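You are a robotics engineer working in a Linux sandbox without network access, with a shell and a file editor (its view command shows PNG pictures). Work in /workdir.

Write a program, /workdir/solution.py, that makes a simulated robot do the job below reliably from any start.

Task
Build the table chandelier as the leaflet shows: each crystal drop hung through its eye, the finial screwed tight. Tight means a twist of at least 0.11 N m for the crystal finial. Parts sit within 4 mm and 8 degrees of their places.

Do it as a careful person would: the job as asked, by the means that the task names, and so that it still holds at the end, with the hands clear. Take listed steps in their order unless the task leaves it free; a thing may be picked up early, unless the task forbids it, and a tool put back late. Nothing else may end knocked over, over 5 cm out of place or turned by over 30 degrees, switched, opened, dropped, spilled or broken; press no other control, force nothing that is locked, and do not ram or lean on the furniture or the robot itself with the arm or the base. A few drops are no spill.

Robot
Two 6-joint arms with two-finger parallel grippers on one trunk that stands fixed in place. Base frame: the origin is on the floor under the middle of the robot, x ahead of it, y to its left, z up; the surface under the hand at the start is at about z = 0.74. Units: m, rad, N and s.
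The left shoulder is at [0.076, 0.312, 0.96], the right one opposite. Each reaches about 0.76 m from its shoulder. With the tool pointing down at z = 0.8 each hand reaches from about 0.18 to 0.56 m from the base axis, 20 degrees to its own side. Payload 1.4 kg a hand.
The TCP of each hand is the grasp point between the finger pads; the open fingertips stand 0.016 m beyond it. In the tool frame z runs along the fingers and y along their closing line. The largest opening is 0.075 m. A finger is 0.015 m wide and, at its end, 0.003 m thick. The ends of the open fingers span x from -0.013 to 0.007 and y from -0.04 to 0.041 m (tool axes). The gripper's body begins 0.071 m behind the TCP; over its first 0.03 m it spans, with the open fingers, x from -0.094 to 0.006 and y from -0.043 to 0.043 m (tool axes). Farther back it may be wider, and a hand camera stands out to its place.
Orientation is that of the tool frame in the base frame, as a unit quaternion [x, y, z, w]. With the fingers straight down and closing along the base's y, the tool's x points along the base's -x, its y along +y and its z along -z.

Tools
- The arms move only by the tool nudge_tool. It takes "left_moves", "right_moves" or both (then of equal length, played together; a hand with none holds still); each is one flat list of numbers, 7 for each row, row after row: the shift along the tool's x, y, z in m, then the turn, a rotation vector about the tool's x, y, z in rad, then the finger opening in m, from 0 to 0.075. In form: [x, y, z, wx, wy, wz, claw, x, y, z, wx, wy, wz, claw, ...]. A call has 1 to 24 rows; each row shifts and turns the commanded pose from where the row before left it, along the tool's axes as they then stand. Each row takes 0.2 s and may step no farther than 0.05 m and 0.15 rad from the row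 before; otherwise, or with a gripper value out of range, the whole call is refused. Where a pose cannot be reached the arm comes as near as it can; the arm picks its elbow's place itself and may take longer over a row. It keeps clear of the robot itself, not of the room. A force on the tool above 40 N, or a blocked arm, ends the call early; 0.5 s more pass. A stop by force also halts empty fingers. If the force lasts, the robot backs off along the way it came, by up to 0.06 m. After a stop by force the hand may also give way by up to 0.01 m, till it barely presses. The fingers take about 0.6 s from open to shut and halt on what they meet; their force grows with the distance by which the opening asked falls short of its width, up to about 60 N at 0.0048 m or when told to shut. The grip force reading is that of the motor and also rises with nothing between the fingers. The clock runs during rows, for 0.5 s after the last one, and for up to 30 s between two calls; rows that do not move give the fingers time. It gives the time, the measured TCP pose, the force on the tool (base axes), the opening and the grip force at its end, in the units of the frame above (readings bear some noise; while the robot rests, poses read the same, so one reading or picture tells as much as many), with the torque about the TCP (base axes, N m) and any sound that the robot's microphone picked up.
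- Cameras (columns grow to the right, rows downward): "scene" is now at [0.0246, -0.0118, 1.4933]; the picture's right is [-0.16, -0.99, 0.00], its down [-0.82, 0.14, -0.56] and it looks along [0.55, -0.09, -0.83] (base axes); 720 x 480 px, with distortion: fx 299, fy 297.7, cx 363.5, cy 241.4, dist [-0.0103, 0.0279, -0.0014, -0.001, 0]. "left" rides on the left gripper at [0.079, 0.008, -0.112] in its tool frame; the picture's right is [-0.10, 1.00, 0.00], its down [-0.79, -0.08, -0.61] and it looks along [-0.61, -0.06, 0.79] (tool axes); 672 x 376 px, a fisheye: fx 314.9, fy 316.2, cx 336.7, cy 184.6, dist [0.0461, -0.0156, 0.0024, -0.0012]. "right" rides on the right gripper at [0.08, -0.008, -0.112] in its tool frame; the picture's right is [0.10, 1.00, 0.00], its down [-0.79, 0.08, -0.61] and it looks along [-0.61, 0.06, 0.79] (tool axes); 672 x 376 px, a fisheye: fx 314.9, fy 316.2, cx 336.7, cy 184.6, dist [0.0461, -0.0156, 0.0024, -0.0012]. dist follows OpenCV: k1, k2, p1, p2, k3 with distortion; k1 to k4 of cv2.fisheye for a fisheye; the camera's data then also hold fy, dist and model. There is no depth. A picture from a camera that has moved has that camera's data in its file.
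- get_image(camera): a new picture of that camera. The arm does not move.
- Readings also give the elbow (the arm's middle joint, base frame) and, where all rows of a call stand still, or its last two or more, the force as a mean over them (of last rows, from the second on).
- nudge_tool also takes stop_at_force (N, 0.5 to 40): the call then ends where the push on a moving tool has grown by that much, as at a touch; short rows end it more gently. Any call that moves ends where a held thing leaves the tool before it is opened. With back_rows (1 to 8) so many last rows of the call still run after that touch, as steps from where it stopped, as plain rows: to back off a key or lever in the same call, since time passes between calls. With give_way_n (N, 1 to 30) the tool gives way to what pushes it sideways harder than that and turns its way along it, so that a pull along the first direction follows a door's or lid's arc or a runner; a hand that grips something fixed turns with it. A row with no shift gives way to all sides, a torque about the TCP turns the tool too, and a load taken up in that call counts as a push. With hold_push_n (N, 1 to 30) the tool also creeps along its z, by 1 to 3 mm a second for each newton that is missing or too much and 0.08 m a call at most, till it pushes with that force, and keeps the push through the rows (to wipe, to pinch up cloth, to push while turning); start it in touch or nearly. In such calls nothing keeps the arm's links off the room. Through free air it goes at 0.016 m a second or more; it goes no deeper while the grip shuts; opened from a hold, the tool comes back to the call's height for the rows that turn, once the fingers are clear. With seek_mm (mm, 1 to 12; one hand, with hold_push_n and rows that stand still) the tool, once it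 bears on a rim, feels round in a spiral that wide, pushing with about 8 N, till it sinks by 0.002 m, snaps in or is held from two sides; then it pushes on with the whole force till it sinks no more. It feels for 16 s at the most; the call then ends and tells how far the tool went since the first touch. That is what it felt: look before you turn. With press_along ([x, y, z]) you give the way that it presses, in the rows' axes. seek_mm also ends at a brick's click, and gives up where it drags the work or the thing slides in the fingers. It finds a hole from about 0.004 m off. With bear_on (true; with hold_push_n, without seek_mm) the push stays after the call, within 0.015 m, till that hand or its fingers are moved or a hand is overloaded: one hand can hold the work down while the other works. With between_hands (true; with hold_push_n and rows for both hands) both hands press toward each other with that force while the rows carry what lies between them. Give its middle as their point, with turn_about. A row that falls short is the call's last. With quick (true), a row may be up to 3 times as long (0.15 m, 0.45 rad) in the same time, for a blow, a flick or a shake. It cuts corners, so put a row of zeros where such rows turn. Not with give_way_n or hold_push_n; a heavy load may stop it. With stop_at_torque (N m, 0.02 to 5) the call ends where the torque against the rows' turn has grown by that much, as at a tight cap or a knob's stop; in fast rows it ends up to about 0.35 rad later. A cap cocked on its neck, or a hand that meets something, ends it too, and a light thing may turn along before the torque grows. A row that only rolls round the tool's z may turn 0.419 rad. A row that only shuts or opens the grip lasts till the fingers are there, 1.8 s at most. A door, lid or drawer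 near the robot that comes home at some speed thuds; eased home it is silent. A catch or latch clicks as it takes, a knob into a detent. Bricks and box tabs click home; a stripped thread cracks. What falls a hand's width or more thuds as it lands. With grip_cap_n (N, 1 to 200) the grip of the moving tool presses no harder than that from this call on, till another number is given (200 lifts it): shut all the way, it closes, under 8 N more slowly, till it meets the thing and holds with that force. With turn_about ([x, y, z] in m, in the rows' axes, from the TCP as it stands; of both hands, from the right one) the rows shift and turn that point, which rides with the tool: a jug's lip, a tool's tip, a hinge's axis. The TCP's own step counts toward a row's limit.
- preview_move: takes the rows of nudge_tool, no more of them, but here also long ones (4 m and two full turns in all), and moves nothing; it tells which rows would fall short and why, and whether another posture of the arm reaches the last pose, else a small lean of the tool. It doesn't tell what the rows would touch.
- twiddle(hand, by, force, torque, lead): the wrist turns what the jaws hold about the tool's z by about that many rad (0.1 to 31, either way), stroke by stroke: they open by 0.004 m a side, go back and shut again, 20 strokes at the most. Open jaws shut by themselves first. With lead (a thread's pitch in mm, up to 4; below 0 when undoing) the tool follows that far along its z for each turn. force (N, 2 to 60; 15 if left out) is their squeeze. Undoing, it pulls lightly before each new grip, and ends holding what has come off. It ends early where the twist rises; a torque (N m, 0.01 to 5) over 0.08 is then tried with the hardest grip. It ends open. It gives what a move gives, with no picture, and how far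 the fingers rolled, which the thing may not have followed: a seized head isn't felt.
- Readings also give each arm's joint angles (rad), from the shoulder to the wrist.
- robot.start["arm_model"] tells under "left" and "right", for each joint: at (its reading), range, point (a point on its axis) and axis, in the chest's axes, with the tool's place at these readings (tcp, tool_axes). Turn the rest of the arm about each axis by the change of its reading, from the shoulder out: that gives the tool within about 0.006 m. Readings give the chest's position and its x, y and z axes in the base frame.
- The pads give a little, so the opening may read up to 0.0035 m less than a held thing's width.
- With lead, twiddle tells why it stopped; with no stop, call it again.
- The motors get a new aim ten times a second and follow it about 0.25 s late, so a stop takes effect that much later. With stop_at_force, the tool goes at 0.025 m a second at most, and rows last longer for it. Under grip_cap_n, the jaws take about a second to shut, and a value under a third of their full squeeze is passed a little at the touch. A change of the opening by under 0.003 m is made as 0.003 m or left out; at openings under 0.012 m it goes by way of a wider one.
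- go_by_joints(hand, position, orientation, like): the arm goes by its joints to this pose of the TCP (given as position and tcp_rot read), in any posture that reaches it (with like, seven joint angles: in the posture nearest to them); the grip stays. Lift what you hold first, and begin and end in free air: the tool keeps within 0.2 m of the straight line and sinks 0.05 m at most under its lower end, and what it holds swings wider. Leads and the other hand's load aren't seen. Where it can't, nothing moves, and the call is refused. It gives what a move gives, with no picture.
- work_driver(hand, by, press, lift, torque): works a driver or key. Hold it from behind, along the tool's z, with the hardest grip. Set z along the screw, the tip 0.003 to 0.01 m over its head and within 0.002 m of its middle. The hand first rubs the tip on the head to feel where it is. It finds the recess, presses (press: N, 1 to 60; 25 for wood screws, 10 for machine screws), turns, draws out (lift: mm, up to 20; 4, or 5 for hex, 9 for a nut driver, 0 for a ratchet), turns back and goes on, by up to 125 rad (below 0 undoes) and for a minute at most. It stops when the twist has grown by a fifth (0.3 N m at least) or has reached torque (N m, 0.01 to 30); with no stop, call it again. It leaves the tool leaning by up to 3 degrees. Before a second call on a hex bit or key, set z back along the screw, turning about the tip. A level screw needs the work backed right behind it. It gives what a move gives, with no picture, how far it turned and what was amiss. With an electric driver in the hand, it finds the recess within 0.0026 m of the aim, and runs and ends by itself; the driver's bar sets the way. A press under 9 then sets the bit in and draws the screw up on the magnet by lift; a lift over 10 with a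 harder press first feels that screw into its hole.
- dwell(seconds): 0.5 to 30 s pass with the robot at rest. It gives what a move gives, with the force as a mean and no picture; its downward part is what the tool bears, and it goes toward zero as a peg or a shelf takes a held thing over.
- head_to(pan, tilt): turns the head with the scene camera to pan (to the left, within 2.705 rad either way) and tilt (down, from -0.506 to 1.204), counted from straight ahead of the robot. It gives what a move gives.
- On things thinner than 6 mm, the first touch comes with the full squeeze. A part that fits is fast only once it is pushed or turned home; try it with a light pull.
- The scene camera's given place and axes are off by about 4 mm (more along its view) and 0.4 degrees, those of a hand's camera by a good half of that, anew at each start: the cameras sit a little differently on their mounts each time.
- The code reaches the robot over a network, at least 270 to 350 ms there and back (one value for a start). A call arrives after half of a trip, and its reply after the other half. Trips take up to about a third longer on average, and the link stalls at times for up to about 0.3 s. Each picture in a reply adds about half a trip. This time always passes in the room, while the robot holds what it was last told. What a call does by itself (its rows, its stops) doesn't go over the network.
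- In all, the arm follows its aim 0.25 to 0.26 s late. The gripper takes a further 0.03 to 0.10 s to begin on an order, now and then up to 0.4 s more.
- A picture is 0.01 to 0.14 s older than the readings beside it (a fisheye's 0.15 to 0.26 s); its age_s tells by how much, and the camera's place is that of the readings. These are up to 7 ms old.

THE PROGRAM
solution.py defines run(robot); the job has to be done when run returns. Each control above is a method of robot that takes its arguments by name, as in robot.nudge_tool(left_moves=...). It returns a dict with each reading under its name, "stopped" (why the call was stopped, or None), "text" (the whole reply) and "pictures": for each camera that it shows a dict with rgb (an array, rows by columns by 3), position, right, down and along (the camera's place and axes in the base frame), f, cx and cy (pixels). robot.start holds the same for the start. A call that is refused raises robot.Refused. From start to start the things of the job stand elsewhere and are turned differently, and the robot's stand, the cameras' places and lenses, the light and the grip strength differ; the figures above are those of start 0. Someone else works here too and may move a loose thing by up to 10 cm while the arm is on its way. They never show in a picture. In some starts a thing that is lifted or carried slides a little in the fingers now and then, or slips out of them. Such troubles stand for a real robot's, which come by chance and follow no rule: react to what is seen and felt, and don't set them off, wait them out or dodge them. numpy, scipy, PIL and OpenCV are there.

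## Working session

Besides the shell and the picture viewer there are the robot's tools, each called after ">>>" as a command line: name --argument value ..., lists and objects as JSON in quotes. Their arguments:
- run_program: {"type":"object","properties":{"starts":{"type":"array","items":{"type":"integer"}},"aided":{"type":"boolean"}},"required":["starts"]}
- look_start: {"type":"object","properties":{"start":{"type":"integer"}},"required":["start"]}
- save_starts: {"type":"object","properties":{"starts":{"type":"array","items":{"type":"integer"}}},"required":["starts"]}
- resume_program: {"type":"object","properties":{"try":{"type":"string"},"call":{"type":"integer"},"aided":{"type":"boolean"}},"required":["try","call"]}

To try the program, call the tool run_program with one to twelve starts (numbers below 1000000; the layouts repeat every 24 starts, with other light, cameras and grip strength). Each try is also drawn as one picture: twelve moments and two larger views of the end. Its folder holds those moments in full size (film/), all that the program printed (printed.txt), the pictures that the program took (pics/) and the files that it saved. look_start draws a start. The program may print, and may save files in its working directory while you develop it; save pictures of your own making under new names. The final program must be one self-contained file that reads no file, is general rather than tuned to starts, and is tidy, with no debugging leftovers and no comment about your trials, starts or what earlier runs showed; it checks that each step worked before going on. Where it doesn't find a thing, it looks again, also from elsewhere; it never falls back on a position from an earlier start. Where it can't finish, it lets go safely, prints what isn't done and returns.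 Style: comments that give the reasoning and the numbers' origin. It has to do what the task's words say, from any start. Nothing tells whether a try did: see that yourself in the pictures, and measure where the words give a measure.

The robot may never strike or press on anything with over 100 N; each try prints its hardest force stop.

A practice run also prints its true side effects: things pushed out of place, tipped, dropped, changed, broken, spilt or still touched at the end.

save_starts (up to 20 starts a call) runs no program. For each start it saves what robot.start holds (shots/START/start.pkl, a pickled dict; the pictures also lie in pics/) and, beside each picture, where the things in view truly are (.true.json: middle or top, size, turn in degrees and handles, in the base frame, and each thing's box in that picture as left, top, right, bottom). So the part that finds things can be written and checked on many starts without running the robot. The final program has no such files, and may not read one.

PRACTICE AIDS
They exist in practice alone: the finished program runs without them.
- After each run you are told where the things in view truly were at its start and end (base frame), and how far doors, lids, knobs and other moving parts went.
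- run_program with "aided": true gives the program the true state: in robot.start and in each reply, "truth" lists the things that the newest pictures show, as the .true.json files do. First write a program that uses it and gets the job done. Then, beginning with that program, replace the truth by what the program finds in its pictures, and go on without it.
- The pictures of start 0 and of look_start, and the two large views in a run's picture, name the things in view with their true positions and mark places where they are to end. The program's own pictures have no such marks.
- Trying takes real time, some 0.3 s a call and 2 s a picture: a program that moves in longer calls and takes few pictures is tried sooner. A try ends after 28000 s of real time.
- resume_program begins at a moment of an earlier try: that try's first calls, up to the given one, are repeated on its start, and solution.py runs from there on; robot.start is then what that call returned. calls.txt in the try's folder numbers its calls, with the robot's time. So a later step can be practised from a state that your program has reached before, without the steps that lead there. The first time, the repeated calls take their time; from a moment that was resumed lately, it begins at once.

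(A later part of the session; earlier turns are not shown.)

>>> run_program --starts '[0,1,2,3,4,5,6,7,8,9,10,11]' --aided true

```text
start 0: the program ran to its end; ended at 45 s after 35 calls; force stops 0; side effects: none; picture: runs/006_start0/film.png
truly, at the start (base frame, m): chandelier foot middle [0.541, -0.086, 0.835], turned -37.0 degrees; large star middle [0.5, -0.308, 0.759], turned -45.0 degrees; crystal spacer middle [0.41, -0.398, 0.775], turned -90.0 degrees; small star middle [0.37, -0.29, 0.759], turned -45.0 degrees; clear crystal drop middle [0.568, 0.218, 0.804], turned -100.0 degrees; clear crystal drop middle [0.56, 0.175, 0.804], turned -100.0 degrees; clear crystal drop middle [0.553, 0.131, 0.804], turned -100.0 degrees; clear crystal drop middle [0.545, 0.088, 0.804], turned -100.0 degrees; pink crystal drop middle [0.494, 0.231, 0.796], turned -100.0 degrees; pink crystal drop middle [0.486, 0.188, 0.796], turned -100.0 degrees; pink crystal drop middle [0.479, 0.144, 0.796], turned -100.0 degrees; pink crystal drop middle [0.471, 0.101, 0.796], turned -100.0 degrees; purple crystal drop middle [0.42, 0.244, 0.788], turned -100.0 degrees; purple crystal drop middle [0.413, 0.2, 0.788], turned -100.0 degrees; purple crystal drop middle [0.405, 0.157, 0.788], turned -100.0 degrees; purple crystal drop middle [0.397, 0.114, 0.788], turned -100.0 degrees
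truly, at the end (base frame, m): chandelier foot middle [0.541, -0.086, 0.835], turned -37.0 degrees; large star middle [0.5, -0.308, 0.759], turned -45.0 degrees; crystal spacer middle [0.41, -0.398, 0.775], turned -90.0 degrees; small star middle [0.37, -0.29, 0.759], turned -45.0 degrees; clear crystal drop middle [0.568, 0.218, 0.804], turned -100.0 degrees; clear crystal drop middle [0.56, 0.175, 0.804], turned -100.0 degrees; clear crystal drop middle [0.553, 0.131, 0.804], turned -100.0 degrees; clear crystal drop middle [0.545, 0.088, 0.804], turned -100.0 degrees; pink crystal drop middle [0.494, 0.231, 0.796], turned -100.0 degrees; pink crystal drop middle [0.486, 0.188, 0.796], turned -100.0 degrees; pink crystal drop middle [0.479, 0.144, 0.796], turned -100.0 degrees; pink crystal drop middle [0.471, 0.101, 0.796], turned -100.0 degrees; purple crystal drop middle [0.42, 0.244, 0.788], turned -100.0 degrees; purple crystal drop middle [0.413, 0.2, 0.788], turned -100.0 degrees; purple crystal drop middle [0.405, 0.157, 0.788], turned -100.0 degrees; purple crystal drop middle [0.397, 0.114, 0.788], turned -100.0 degrees

start 1: the program ran to its end; ended at 46 s after 35 calls; force stops 0; side effects: none; picture: runs/006_start1/film.png
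truly, at the start (base frame, m): chandelier foot middle [0.512, -0.128, 0.835], turned -90.0 degrees; large star middle [0.573, -0.344, 0.759], turned -41.0 degrees; crystal spacer middle [0.489, -0.44, 0.775], turned -86.0 degrees; small star middle [0.442, -0.334, 0.759], turned -41.0 degrees; clear crystal drop middle [0.623, 0.128, 0.804], turned -116.0 degrees; clear crystal drop middle [0.604, 0.088, 0.804], turned -116.0 degrees; clear crystal drop middle [0.585, 0.048, 0.804], turned -116.0 degrees; clear crystal drop middle [0.566, 0.009, 0.804], turned -116.0 degrees; pink crystal drop middle [0.556, 0.16, 0.796], turned -116.0 degrees; pink crystal drop middle [0.537, 0.121, 0.796], turned -116.0 degrees; pink crystal drop middle [0.517, 0.081, 0.796], turned -116.0 degrees; pink crystal drop middle [0.498, 0.041, 0.796], turned -116.0 degrees; purple crystal drop middle [0.488, 0.193, 0.788], turned -116.0 degrees; purple crystal drop middle [0.469, 0.153, 0.788], turned -116.0 degrees; purple crystal drop middle [0.45, 0.114, 0.788], turned -116.0 degrees; purple crystal drop middle [0.431, 0.074, 0.788], turned -116.0 degrees
truly, at the end (base frame, m): chandelier foot middle [0.512, -0.128, 0.835], turned -90.0 degrees; large star middle [0.573, -0.344, 0.759], turned -41.0 degrees; crystal spacer middle [0.489, -0.44, 0.775], turned -86.0 degrees; small star middle [0.442, -0.334, 0.759], turned -41.0 degrees; clear crystal drop middle [0.623, 0.128, 0.804], turned -116.0 degrees; clear crystal drop middle [0.604, 0.088, 0.804], turned -116.0 degrees; clear crystal drop middle [0.585, 0.048, 0.804], turned -116.0 degrees; clear crystal drop middle [0.566, 0.009, 0.804], turned -116.0 degrees; pink crystal drop middle [0.556, 0.16, 0.796], turned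 -116.0 degrees; pink crystal drop middle [0.537, 0.121, 0.796], turned -116.0 degrees; pink crystal drop middle [0.517, 0.081, 0.796], turned -116.0 degrees; pink crystal drop middle [0.498, 0.041, 0.796], turned -116.0 degrees; purple crystal drop middle [0.488, 0.193, 0.788], turned -116.0 degrees; purple crystal drop middle [0.469, 0.153, 0.788], turned -116.0 degrees; purple crystal drop middle [0.45, 0.114, 0.788], turned -116.0 degrees; purple crystal drop middle [0.431, 0.074, 0.788], turned -116.0 degrees

start 2: the program ran to its end; ended at 46 s after 35 calls; force stops 0; side effects: none; picture: runs/006_start2/film.png
truly, at the start (base frame, m): chandelier foot middle [0.533, -0.117, 0.835], turned 40.0 degrees; large star middle [0.515, -0.338, 0.759], turned -41.0 degrees; crystal spacer middle [0.431, -0.433, 0.775], turned -86.0 degrees; small star middle [0.384, -0.328, 0.759], turned -41.0 degrees; clear crystal drop middle [0.54, 0.154, 0.804], turned -113.0 degrees; clear crystal drop middle [0.522, 0.113, 0.804], turned -113.0 degrees; clear crystal drop middle [0.505, 0.073, 0.804], turned -113.0 degrees; clear crystal drop middle [0.488, 0.032, 0.804], turned -113.0 degrees; pink crystal drop middle [0.47, 0.183, 0.796], turned -113.0 degrees; pink crystal drop middle [0.453, 0.142, 0.796], turned -113.0 degrees; pink crystal drop middle [0.436, 0.102, 0.796], turned -113.0 degrees; pink crystal drop middle [0.419, 0.061, 0.796], turned -113.0 degrees; purple crystal drop middle [0.401, 0.212, 0.788], turned -113.0 degrees; purple crystal drop middle [0.384, 0.172, 0.788], turned -113.0 degrees; purple crystal drop middle [0.367, 0.131, 0.788], turned -113.0 degrees; purple crystal drop middle [0.35, 0.091, 0.788], turned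 -113.0 degrees
truly, at the end (base frame, m): chandelier foot middle [0.533, -0.117, 0.835], turned 40.0 degrees; large star middle [0.515, -0.338, 0.759], turned -41.0 degrees; crystal spacer middle [0.431, -0.433, 0.775], turned -86.0 degrees; small star middle [0.384, -0.328, 0.759], turned -41.0 degrees; clear crystal drop middle [0.54, 0.154, 0.804], turned -113.0 degrees; clear crystal drop middle [0.522, 0.113, 0.804], turned -113.0 degrees; clear crystal drop middle [0.505, 0.073, 0.804], turned -113.0 degrees; clear crystal drop middle [0.488, 0.032, 0.804], turned -113.0 degrees; pink crystal drop middle [0.47, 0.183, 0.796], turned -113.0 degrees; pink crystal drop middle [0.453, 0.142, 0.796], turned -113.0 degrees; pink crystal drop middle [0.436, 0.102, 0.796], turned -113.0 degrees; pink crystal drop middle [0.419, 0.061, 0.796], turned -113.0 degrees; purple crystal drop middle [0.401, 0.212, 0.788], turned -113.0 degrees; purple crystal drop middle [0.384, 0.172, 0.788], turned -113.0 degrees; purple crystal drop middle [0.367, 0.131, 0.788], turned -113.0 degrees; purple crystal drop middle [0.35, 0.091, 0.788], turned -113.0 degrees

start 3: the program ran to its end; ended at 46 s after 35 calls; force stops 0; side effects: none; picture: runs/006_start3/film.png
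truly, at the start (base frame, m): chandelier foot middle [0.521, -0.048, 0.835], turned -104.0 degrees; large star middle [0.508, -0.308, 0.759], turned -47.0 degrees; crystal spacer middle [0.415, -0.394, 0.775], turned -92.0 degrees; small star middle [0.379, -0.285, 0.759], turned -47.0 degrees; clear crystal drop middle [0.571, 0.21, 0.804], turned -116.0 degrees; clear crystal drop middle [0.552, 0.171, 0.804], turned -116.0 degrees; clear crystal drop middle [0.532, 0.131, 0.804], turned -116.0 degrees; clear crystal drop middle [0.513, 0.092, 0.804], turned -116.0 degrees; pink crystal drop middle [0.504, 0.243, 0.796], turned -116.0 degrees; pink crystal drop middle [0.485, 0.204, 0.796], turned -116.0 degrees; pink crystal drop middle [0.465, 0.164, 0.796], turned -116.0 degrees; pink crystal drop middle [0.446, 0.125, 0.796], turned -116.0 degrees; purple crystal drop middle [0.437, 0.276, 0.788], turned -116.0 degrees; purple crystal drop middle [0.417, 0.237, 0.788], turned -116.0 degrees; purple crystal drop middle [0.398, 0.197, 0.788], turned -116.0 degrees; purple crystal drop middle [0.378, 0.158, 0.788], turned -116.0 degrees
truly, at the end (base frame, m): chandelier foot middle [0.521, -0.048, 0.835], turned -104.0 degrees; large star middle [0.508, -0.308, 0.759], turned -47.0 degrees; crystal spacer middle [0.415, -0.394, 0.775], turned -92.0 degrees; small star middle [0.379, -0.285, 0.759], turned -47.0 degrees; clear crystal drop middle [0.571, 0.21, 0.804], turned -116.0 degrees; clear crystal drop middle [0.552, 0.171, 0.804], turned -116.0 degrees; clear crystal drop middle [0.532, 0.131, 0.804], turned -116.0 degrees; clear crystal drop middle [0.513, 0.092, 0.804], turned -116.0 degrees; pink crystal drop middle [0.504, 0.243, 0.796],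 turned -116.0 degrees; pink crystal drop middle [0.485, 0.204, 0.796], turned -116.0 degrees; pink crystal drop middle [0.465, 0.164, 0.796], turned -116.0 degrees; pink crystal drop middle [0.446, 0.125, 0.796], turned -116.0 degrees; purple crystal drop middle [0.437, 0.276, 0.788], turned -116.0 degrees; purple crystal drop middle [0.417, 0.237, 0.788], turned -116.0 degrees; purple crystal drop middle [0.398, 0.197, 0.788], turned -116.0 degrees; purple crystal drop middle [0.378, 0.158, 0.788], turned -116.0 degrees

start 4: the program ran to its end; ended at 50 s after 35 calls; force stops 0; side effects: none; picture: runs/006_start4/film.png
truly, at the start (base frame, m): chandelier foot middle [0.593, 0.012, 0.835], turned -127.0 degrees; large star middle [0.616, -0.249, 0.759], turned -41.0 degrees; crystal spacer middle [0.533, -0.346, 0.775], turned -86.0 degrees; small star middle [0.485, -0.241, 0.759], turned -41.0 degrees; clear crystal drop middle [0.613, 0.345, 0.804], turned -79.0 degrees; clear crystal drop middle [0.621, 0.302, 0.804], turned -79.0 degrees; clear crystal drop middle [0.63, 0.258, 0.804], turned -79.0 degrees; clear crystal drop middle [0.638, 0.215, 0.804], turned -79.0 degrees; pink crystal drop middle [0.54, 0.331, 0.796], turned -79.0 degrees; pink crystal drop middle [0.548, 0.288, 0.796], turned -79.0 degrees; pink crystal drop middle [0.556, 0.245, 0.796], turned -79.0 degrees; pink crystal drop middle [0.564, 0.201, 0.796], turned -79.0 degrees; purple crystal drop middle [0.466, 0.317, 0.788], turned -79.0 degrees; purple crystal drop middle [0.474, 0.274, 0.788], turned -79.0 degrees; purple crystal drop middle [0.482, 0.231, 0.788], turned -79.0 degrees; purple crystal drop middle [0.49, 0.188, 0.788], turned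 -79.0 degrees
truly, at the end (base frame, m): chandelier foot middle [0.593, 0.012, 0.835], turned -127.0 degrees; large star middle [0.616, -0.249, 0.759], turned -41.0 degrees; crystal spacer middle [0.533, -0.346, 0.775], turned -86.0 degrees; small star middle [0.485, -0.241, 0.759], turned -41.0 degrees; clear crystal drop middle [0.613, 0.345, 0.804], turned -79.0 degrees; clear crystal drop middle [0.621, 0.302, 0.804], turned -79.0 degrees; clear crystal drop middle [0.63, 0.258, 0.804], turned -79.0 degrees; clear crystal drop middle [0.638, 0.215, 0.804], turned -79.0 degrees; pink crystal drop middle [0.54, 0.331, 0.796], turned -79.0 degrees; pink crystal drop middle [0.548, 0.288, 0.796], turned -79.0 degrees; pink crystal drop middle [0.556, 0.245, 0.796], turned -79.0 degrees; pink crystal drop middle [0.564, 0.201, 0.796], turned -79.0 degrees; purple crystal drop middle [0.466, 0.317, 0.788], turned -79.0 degrees; purple crystal drop middle [0.474, 0.274, 0.788], turned -79.0 degrees; purple crystal drop middle [0.482, 0.231, 0.788], turned -79.0 degrees; purple crystal drop middle [0.49, 0.188, 0.788], turned -79.0 degrees

start 5: the program ran to its end; ended at 47 s after 35 calls; force stops 0; side effects: none; picture: runs/006_start5/film.png
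truly, at the start (base frame, m): chandelier foot middle [0.513, 0.022, 0.835], turned 30.0 degrees; large star middle [0.55, -0.208, 0.759], turned -45.0 degrees; crystal spacer middle [0.46, -0.298, 0.775], turned -90.0 degrees; small star middle [0.42, -0.19, 0.759], turned -45.0 degrees; clear crystal drop middle [0.659, 0.296, 0.804], turned -113.0 degrees; clear crystal drop middle [0.642, 0.256, 0.804], turned -113.0 degrees; clear crystal drop middle [0.625, 0.215, 0.804], turned -113.0 degrees; clear crystal drop middle [0.607, 0.175, 0.804], turned -113.0 degrees; pink crystal drop middle [0.59, 0.326, 0.796], turned -113.0 degrees; pink crystal drop middle [0.573, 0.285, 0.796], turned -113.0 degrees; pink crystal drop middle [0.556, 0.245, 0.796], turned -113.0 degrees; pink crystal drop middle [0.538, 0.204, 0.796], turned -113.0 degrees; purple crystal drop middle [0.521, 0.355, 0.788], turned -113.0 degrees; purple crystal drop middle [0.504, 0.315, 0.788], turned -113.0 degrees; purple crystal drop middle [0.487, 0.274, 0.788], turned -113.0 degrees; purple crystal drop middle [0.469, 0.234, 0.788], turned -113.0 degrees
truly, at the end (base frame, m): chandelier foot middle [0.513, 0.022, 0.835], turned 30.0 degrees; large star middle [0.55, -0.208, 0.759], turned -45.0 degrees; crystal spacer middle [0.46, -0.298, 0.775], turned -90.0 degrees; small star middle [0.42, -0.19, 0.759], turned -45.0 degrees; clear crystal drop middle [0.659, 0.296, 0.804], turned -113.0 degrees; clear crystal drop middle [0.642, 0.256, 0.804], turned -113.0 degrees; clear crystal drop middle [0.625, 0.215, 0.804], turned -113.0 degrees; clear crystal drop middle [0.607, 0.175, 0.804], turned -113.0 degrees; pink crystal drop middle [0.59, 0.326, 0.796], turned -113.0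 degrees; pink crystal drop middle [0.573, 0.285, 0.796], turned -113.0 degrees; pink crystal drop middle [0.556, 0.245, 0.796], turned -113.0 degrees; pink crystal drop middle [0.538, 0.204, 0.796], turned -113.0 degrees; purple crystal drop middle [0.521, 0.355, 0.788], turned -113.0 degrees; purple crystal drop middle [0.504, 0.315, 0.788], turned -113.0 degrees; purple crystal drop middle [0.487, 0.274, 0.788], turned -113.0 degrees; purple crystal drop middle [0.469, 0.234, 0.788], turned -113.0 degrees

start 6: the program ran to its end; ended at 50 s after 35 calls; force stops 0; side effects: none; picture: runs/006_start6/film.png
truly, at the start (base frame, m): chandelier foot middle [0.572, 0.004, 0.835], turned -15.0 degrees; large star middle [0.571, -0.248, 0.759], turned -40.0 degrees; crystal spacer middle [0.489, -0.346, 0.775], turned -85.0 degrees; small star middle [0.44, -0.241, 0.759], turned -40.0 degrees; clear crystal drop middle [0.565, 0.287, 0.804], turned -101.0 degrees; clear crystal drop middle [0.557, 0.244, 0.804], turned -101.0 degrees; clear crystal drop middle [0.548, 0.201, 0.804], turned -101.0 degrees; clear crystal drop middle [0.54, 0.157, 0.804], turned -101.0 degrees; pink crystal drop middle [0.492, 0.301, 0.796], turned -101.0 degrees; pink crystal drop middle [0.483, 0.258, 0.796], turned -101.0 degrees; pink crystal drop middle [0.475, 0.215, 0.796], turned -101.0 degrees; pink crystal drop middle [0.466, 0.172, 0.796], turned -101.0 degrees; purple crystal drop middle [0.418, 0.316, 0.788], turned -101.0 degrees; purple crystal drop middle [0.41, 0.272, 0.788], turned -101.0 degrees; purple crystal drop middle [0.401, 0.229, 0.788], turned -101.0 degrees; purple crystal drop middle [0.393, 0.186, 0.788], turned -101.0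 degrees
truly, at the end (base frame, m): chandelier foot middle [0.572, 0.004, 0.835], turned -15.0 degrees; large star middle [0.571, -0.248, 0.759], turned -40.0 degrees; crystal spacer middle [0.489, -0.346, 0.775], turned -85.0 degrees; small star middle [0.44, -0.241, 0.759], turned -40.0 degrees; clear crystal drop middle [0.565, 0.287, 0.804], turned -101.0 degrees; clear crystal drop middle [0.557, 0.244, 0.804], turned -101.0 degrees; clear crystal drop middle [0.548, 0.201, 0.804], turned -101.0 degrees; clear crystal drop middle [0.54, 0.157, 0.804], turned -101.0 degrees; pink crystal drop middle [0.492, 0.301, 0.796], turned -101.0 degrees; pink crystal drop middle [0.483, 0.258, 0.796], turned -101.0 degrees; pink crystal drop middle [0.475, 0.215, 0.796], turned -101.0 degrees; pink crystal drop middle [0.466, 0.172, 0.796], turned -101.0 degrees; purple crystal drop middle [0.418, 0.316, 0.788], turned -101.0 degrees; purple crystal drop middle [0.41, 0.272, 0.788], turned -101.0 degrees; purple crystal drop middle [0.401, 0.229, 0.788], turned -101.0 degrees; purple crystal drop middle [0.393, 0.186, 0.788], turned -101.0 degrees

start 7: the program ran to its end; ended at 48 s after 35 calls; force stops 0; side effects: none; picture: runs/006_start7/film.png
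truly, at the start (base frame, m): chandelier foot middle [0.613, 0.051, 0.835], turned -85.0 degrees; large star middle [0.587, -0.205, 0.759], turned -49.0 degrees; crystal spacer middle [0.492, -0.289, 0.775], turned -94.0 degrees; small star middle [0.459, -0.179, 0.759], turned -49.0 degrees; clear crystal drop middle [0.546, 0.362, 0.804], turned -86.0 degrees; clear crystal drop middle [0.549, 0.318, 0.804], turned -86.0 degrees; clear crystal drop middle [0.552, 0.274, 0.804], turned -86.0 degrees; clear crystal drop middle [0.556, 0.23, 0.804], turned -86.0 degrees; pink crystal drop middle [0.472, 0.357, 0.796], turned -86.0 degrees; pink crystal drop middle [0.475, 0.313, 0.796], turned -86.0 degrees; pink crystal drop middle [0.478, 0.269, 0.796], turned -86.0 degrees; pink crystal drop middle [0.481, 0.225, 0.796], turned -86.0 degrees; purple crystal drop middle [0.397, 0.352, 0.788], turned -86.0 degrees; purple crystal drop middle [0.4, 0.308, 0.788], turned -86.0 degrees; purple crystal drop middle [0.403, 0.264, 0.788], turned -86.0 degrees; purple crystal drop middle [0.406, 0.22, 0.788], turned -86.0 degrees
truly, at the end (base frame, m): chandelier foot middle [0.613, 0.051, 0.835], turned -85.0 degrees; large star middle [0.587, -0.205, 0.759], turned -49.0 degrees; crystal spacer middle [0.492, -0.289, 0.775], turned -94.0 degrees; small star middle [0.459, -0.179, 0.759], turned -49.0 degrees; clear crystal drop middle [0.546, 0.362, 0.804], turned -86.0 degrees; clear crystal drop middle [0.549, 0.318, 0.804], turned -86.0 degrees; clear crystal drop middle [0.552, 0.274, 0.804], turned -86.0 degrees; clear crystal drop middle [0.556, 0.23, 0.804], turned -86.0 degrees; pink crystal drop middle [0.472, 0.357, 0.796], turned -86.0 degrees; pink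 crystal drop middle [0.475, 0.313, 0.796], turned -86.0 degrees; pink crystal drop middle [0.478, 0.269, 0.796], turned -86.0 degrees; pink crystal drop middle [0.481, 0.225, 0.796], turned -86.0 degrees; purple crystal drop middle [0.397, 0.352, 0.788], turned -86.0 degrees; purple crystal drop middle [0.4, 0.308, 0.788], turned -86.0 degrees; purple crystal drop middle [0.403, 0.264, 0.788], turned -86.0 degrees; purple crystal drop middle [0.406, 0.22, 0.788], turned -86.0 degrees

start 8: the program ran to its end; ended at 48 s after 35 calls; force stops 0; side effects: none; picture: runs/006_start8/film.png
truly, at the start (base frame, m): chandelier foot middle [0.468, 0.005, 0.835], turned -15.0 degrees; large star middle [0.503, -0.228, 0.759], turned -26.0 degrees; crystal spacer middle [0.447, -0.343, 0.775], turned -71.0 degrees; small star middle [0.374, -0.254, 0.759], turned -26.0 degrees; clear crystal drop middle [0.589, 0.294, 0.804], turned -114.0 degrees; clear crystal drop middle [0.571, 0.253, 0.804], turned -114.0 degrees; clear crystal drop middle [0.553, 0.213, 0.804], turned -114.0 degrees; clear crystal drop middle [0.535, 0.173, 0.804], turned -114.0 degrees; pink crystal drop middle [0.521, 0.324, 0.796], turned -114.0 degrees; pink crystal drop middle [0.503, 0.284, 0.796], turned -114.0 degrees; pink crystal drop middle [0.485, 0.244, 0.796], turned -114.0 degrees; pink crystal drop middle [0.467, 0.204, 0.796], turned -114.0 degrees; purple crystal drop middle [0.452, 0.355, 0.788], turned -114.0 degrees; purple crystal drop middle [0.434, 0.315, 0.788], turned -114.0 degrees; purple crystal drop middle [0.416, 0.275, 0.788], turned -114.0 degrees; purple crystal drop middle [0.398, 0.235, 0.788], turned -114.0 degrees
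truly, at the end (base frame, m): chandelier foot middle [0.468, 0.005, 0.835], turned -15.0 degrees; large star middle [0.503, -0.228, 0.759], turned -26.0 degrees; crystal spacer middle [0.447, -0.343, 0.775], turned -71.0 degrees; small star middle [0.374, -0.254, 0.759], turned -26.0 degrees; clear crystal drop middle [0.589, 0.294, 0.804], turned -114.0 degrees; clear crystal drop middle [0.571, 0.253, 0.804], turned -114.0 degrees; clear crystal drop middle [0.553, 0.213, 0.804], turned -114.0 degrees; clear crystal drop middle [0.535, 0.173, 0.804], turned -114.0 degrees; pink crystal drop middle [0.521, 0.324, 0.796], turned -114.0 degrees; pink crystal drop middle [0.503, 0.284, 0.796], turned -114.0 degrees; pink crystal drop middle [0.485, 0.244, 0.796], turned -114.0 degrees; pink crystal drop middle [0.467, 0.204, 0.796], turned -114.0 degrees; purple crystal drop middle [0.452, 0.355, 0.788], turned -114.0 degrees; purple crystal drop middle [0.434, 0.315, 0.788], turned -114.0 degrees; purple crystal drop middle [0.416, 0.275, 0.788], turned -114.0 degrees; purple crystal drop middle [0.398, 0.235, 0.788], turned -114.0 degrees

start 9: the program ran to its end; ended at 49 s after 35 calls; force stops 0; side effects: none; picture: runs/006_start9/film.png
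truly, at the start (base frame, m): chandelier foot middle [0.462, 0.003, 0.835], turned 92.0 degrees; large star middle [0.507, -0.198, 0.759], turned -43.0 degrees; crystal spacer middle [0.419, -0.29, 0.775], turned -88.0 degrees; small star middle [0.376, -0.183, 0.759], turned -43.0 degrees; clear crystal drop middle [0.559, 0.274, 0.804], turned -87.0 degrees; clear crystal drop middle [0.561, 0.23, 0.804], turned -87.0 degrees; clear crystal drop middle [0.564, 0.186, 0.804], turned -87.0 degrees; clear crystal drop middle [0.566, 0.143, 0.804], turned -87.0 degrees; pink crystal drop middle [0.484, 0.27, 0.796], turned -87.0 degrees; pink crystal drop middle [0.486, 0.226, 0.796], turned -87.0 degrees; pink crystal drop middle [0.489, 0.182, 0.796], turned -87.0 degrees; pink crystal drop middle [0.491, 0.138, 0.796], turned -87.0 degrees; purple crystal drop middle [0.409, 0.266, 0.788], turned -87.0 degrees; purple crystal drop middle [0.411, 0.222, 0.788], turned -87.0 degrees; purple crystal drop middle [0.414, 0.178, 0.788], turned -87.0 degrees; purple crystal drop middle [0.416, 0.134, 0.788], turned -87.0 degrees
truly, at the end (base frame, m): chandelier foot middle [0.462, 0.003, 0.835], turned 92.0 degrees; large star middle [0.507, -0.198, 0.759], turned -43.0 degrees; crystal spacer middle [0.419, -0.29, 0.775], turned -88.0 degrees; small star middle [0.376, -0.183, 0.759], turned -43.0 degrees; clear crystal drop middle [0.559, 0.274, 0.804], turned -87.0 degrees; clear crystal drop middle [0.561, 0.23, 0.804], turned -87.0 degrees; clear crystal drop middle [0.564, 0.186, 0.804], turned -87.0 degrees; clear crystal drop middle [0.566, 0.143, 0.804], turned -87.0 degrees; pink crystal drop middle [0.484, 0.27, 0.796], turned -87.0 degrees; pink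 crystal drop middle [0.486, 0.226, 0.796], turned -87.0 degrees; pink crystal drop middle [0.489, 0.182, 0.796], turned -87.0 degrees; pink crystal drop middle [0.491, 0.138, 0.796], turned -87.0 degrees; purple crystal drop middle [0.409, 0.266, 0.788], turned -87.0 degrees; purple crystal drop middle [0.411, 0.222, 0.788], turned -87.0 degrees; purple crystal drop middle [0.414, 0.178, 0.788], turned -87.0 degrees; purple crystal drop middle [0.416, 0.134, 0.788], turned -87.0 degrees

start 10: the program ran to its end; ended at 47 s after 35 calls; force stops 0; side effects: none; picture: runs/006_start10/film.png
truly, at the start (base frame, m): chandelier foot middle [0.474, -0.055, 0.835], turned -93.0 degrees; large star middle [0.554, -0.303, 0.759], turned -45.0 degrees; crystal spacer middle [0.465, -0.393, 0.775], turned -90.0 degrees; small star middle [0.424, -0.285, 0.759], turned -45.0 degrees; clear crystal drop middle [0.544, 0.268, 0.804], turned -96.0 degrees; clear crystal drop middle [0.539, 0.224, 0.804], turned -96.0 degrees; clear crystal drop middle [0.535, 0.18, 0.804], turned -96.0 degrees; clear crystal drop middle [0.53, 0.136, 0.804], turned -96.0 degrees; pink crystal drop middle [0.469, 0.276, 0.796], turned -96.0 degrees; pink crystal drop middle [0.465, 0.232, 0.796], turned -96.0 degrees; pink crystal drop middle [0.46, 0.188, 0.796], turned -96.0 degrees; pink crystal drop middle [0.455, 0.144, 0.796], turned -96.0 degrees; purple crystal drop middle [0.395, 0.283, 0.788], turned -96.0 degrees; purple crystal drop middle [0.39, 0.24, 0.788], turned -96.0 degrees; purple crystal drop middle [0.385, 0.196, 0.788], turned -96.0 degrees; purple crystal drop middle [0.381, 0.152, 0.788], turned -96.0 degrees
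truly, at the end (base frame, m): chandelier foot middle [0.474, -0.055, 0.835], turned -93.0 degrees; large star middle [0.554, -0.303, 0.759], turned -45.0 degrees; crystal spacer middle [0.465, -0.393, 0.775], turned -90.0 degrees; small star middle [0.424, -0.285, 0.759], turned -45.0 degrees; clear crystal drop middle [0.544, 0.268, 0.804], turned -96.0 degrees; clear crystal drop middle [0.539, 0.224, 0.804], turned -96.0 degrees; clear crystal drop middle [0.535, 0.18, 0.804], turned -96.0 degrees; clear crystal drop middle [0.53, 0.136, 0.804], turned -96.0 degrees; pink crystal drop middle [0.469, 0.276, 0.796], turned -96.0 degrees; pink crystal drop middle [0.465, 0.232, 0.796], turned -96.0 degrees; pink crystal drop middle [0.46, 0.188, 0.796], turned -96.0 degrees; pink crystal drop middle [0.455, 0.144, 0.796], turned -96.0 degrees; purple crystal drop middle [0.395, 0.283, 0.788], turned -96.0 degrees; purple crystal drop middle [0.39, 0.24, 0.788], turned -96.0 degrees; purple crystal drop middle [0.385, 0.196, 0.788], turned -96.0 degrees; purple crystal drop middle [0.381, 0.152, 0.788], turned -96.0 degrees

start 11: the program ran to its end; ended at 46 s after 35 calls; force stops 0; side effects: none; picture: runs/006_start11/film.png
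truly, at the start (base frame, m): chandelier foot middle [0.576, 0.002, 0.835], turned 169.0 degrees; large star middle [0.591, -0.244, 0.759], turned -44.0 degrees; crystal spacer middle [0.503, -0.336, 0.775], turned -89.0 degrees; small star middle [0.46, -0.229, 0.759], turned -44.0 degrees; clear crystal drop middle [0.601, 0.281, 0.804], turned -83.0 degrees; clear crystal drop middle [0.606, 0.238, 0.804], turned -83.0 degrees; clear crystal drop middle [0.611, 0.194, 0.804], turned -83.0 degrees; clear crystal drop middle [0.617, 0.15, 0.804], turned -83.0 degrees; pink crystal drop middle [0.526, 0.272, 0.796], turned -83.0 degrees; pink crystal drop middle [0.531, 0.229, 0.796], turned -83.0 degrees; pink crystal drop middle [0.537, 0.185, 0.796], turned -83.0 degrees; pink crystal drop middle [0.542, 0.141, 0.796], turned -83.0 degrees; purple crystal drop middle [0.452, 0.263, 0.788], turned -83.0 degrees; purple crystal drop middle [0.457, 0.219, 0.788], turned -83.0 degrees; purple crystal drop middle [0.462, 0.176, 0.788], turned -83.0 degrees; purple crystal drop middle [0.468, 0.132, 0.788], turned -83.0 degrees
truly, at the end (base frame, m): chandelier foot middle [0.576, 0.002, 0.835], turned 169.0 degrees; large star middle [0.591, -0.244, 0.759], turned -44.0 degrees; crystal spacer middle [0.503, -0.336, 0.775], turned -89.0 degrees; small star middle [0.46, -0.229, 0.759], turned -44.0 degrees; clear crystal drop middle [0.601, 0.281, 0.804], turned -83.0 degrees; clear crystal drop middle [0.606, 0.238, 0.804], turned -83.0 degrees; clear crystal drop middle [0.611, 0.194, 0.804], turned -83.0 degrees; clear crystal drop middle [0.617, 0.15, 0.804], turned -83.0 degrees; pink crystal drop middle [0.526, 0.272, 0.796], turned -83.0 degrees;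 pink crystal drop middle [0.531, 0.229, 0.796], turned -83.0 degrees; pink crystal drop middle [0.537, 0.185, 0.796], turned -83.0 degrees; pink crystal drop middle [0.542, 0.141, 0.796], turned -83.0 degrees; purple crystal drop middle [0.452, 0.263, 0.788], turned -83.0 degrees; purple crystal drop middle [0.457, 0.219, 0.788], turned -83.0 degrees; purple crystal drop middle [0.462, 0.176, 0.788], turned -83.0 degrees; purple crystal drop middle [0.468, 0.132, 0.788], turned -83.0 degrees
```

```bash
cd /workdir; ls runs; ls runs/006_start0/pics | grep png | tr '\n' ' '; cat runs/006_start0/out.txt | cut -c1-150 | head -5
```

```text
002_start1
004_start2
005_start19
005_start2
006_start0
006_start1
006_start10
006_start11
006_start2
006_start3
006_start4
006_start5
006_start6
006_start7
006_start8
006_start9
000_left.png 000_right.png 000_scene.png 005_scene.png 008_right.png 012_right.png 015_right.png 019_right.png 024_right.png 027_right.png 034_left.png 037_left.png 041_left.png 042_scene.png right t 3.1 cmd [ 0.22 -0.55  1.  ] err mm [-2.1  1.2  1.1] deg [-0.59  0.37 -0.65] F [-2.8, 2.6, -1.6] w 0.075 0.0 None []
left t 5.1 cmd [0.22 0.53 1.  ] err mm [-0.9  0.8  0.4] deg [ 1.13 -0.03 -1.93] F [-2.5, -4.1, -2.2] w 0.075 0.1 None []
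right t 8.7 cmd [ 0.3421 -0.4169  0.9542] err mm [-4.   0.6  4.2] deg [-0.34  0.07  0.72] F [-1.2, 0.5, -0.7] w 0.075 0.1 None []
right t 11.9 cmd [ 0.3684 -0.3881  0.8692] err mm [-5.1 -0.7  7.7] deg [-0.11  0.85  0.06] F [-0.1, 0.3, 1.2] w 0.075 0.0 None []
right t 15.3 cmd [ 0.4453 -0.307   0.8609] err mm [-4.1  1.4  3.8] deg [-0.02  0.02  0.  ] F [-5.4, -0.1, -0.2] w 0.075 0.1 None []
```

```bash
cd /workdir; python3 - <<'E'
import glob,subprocess
fs=[sorted(glob.glob(f'runs/006_start{i}/pics/*right.png'))[1] for i in range(12)]
import cv2,numpy as np
ims=[]
for i,f in enumerate(fs):
    im=cv2.imread(f)[::-1,::-1][120:376,130:660].copy(); cv2.putText(im,str(i),(5,20),0,0.7,(0,255,255),2); ims.append(im)
cv2.imwrite('view/a.png',np.vstack([np.hstack(ims[3*r:3*r+3]) for r in range(4)]))
E
```

```text
(no output)
```

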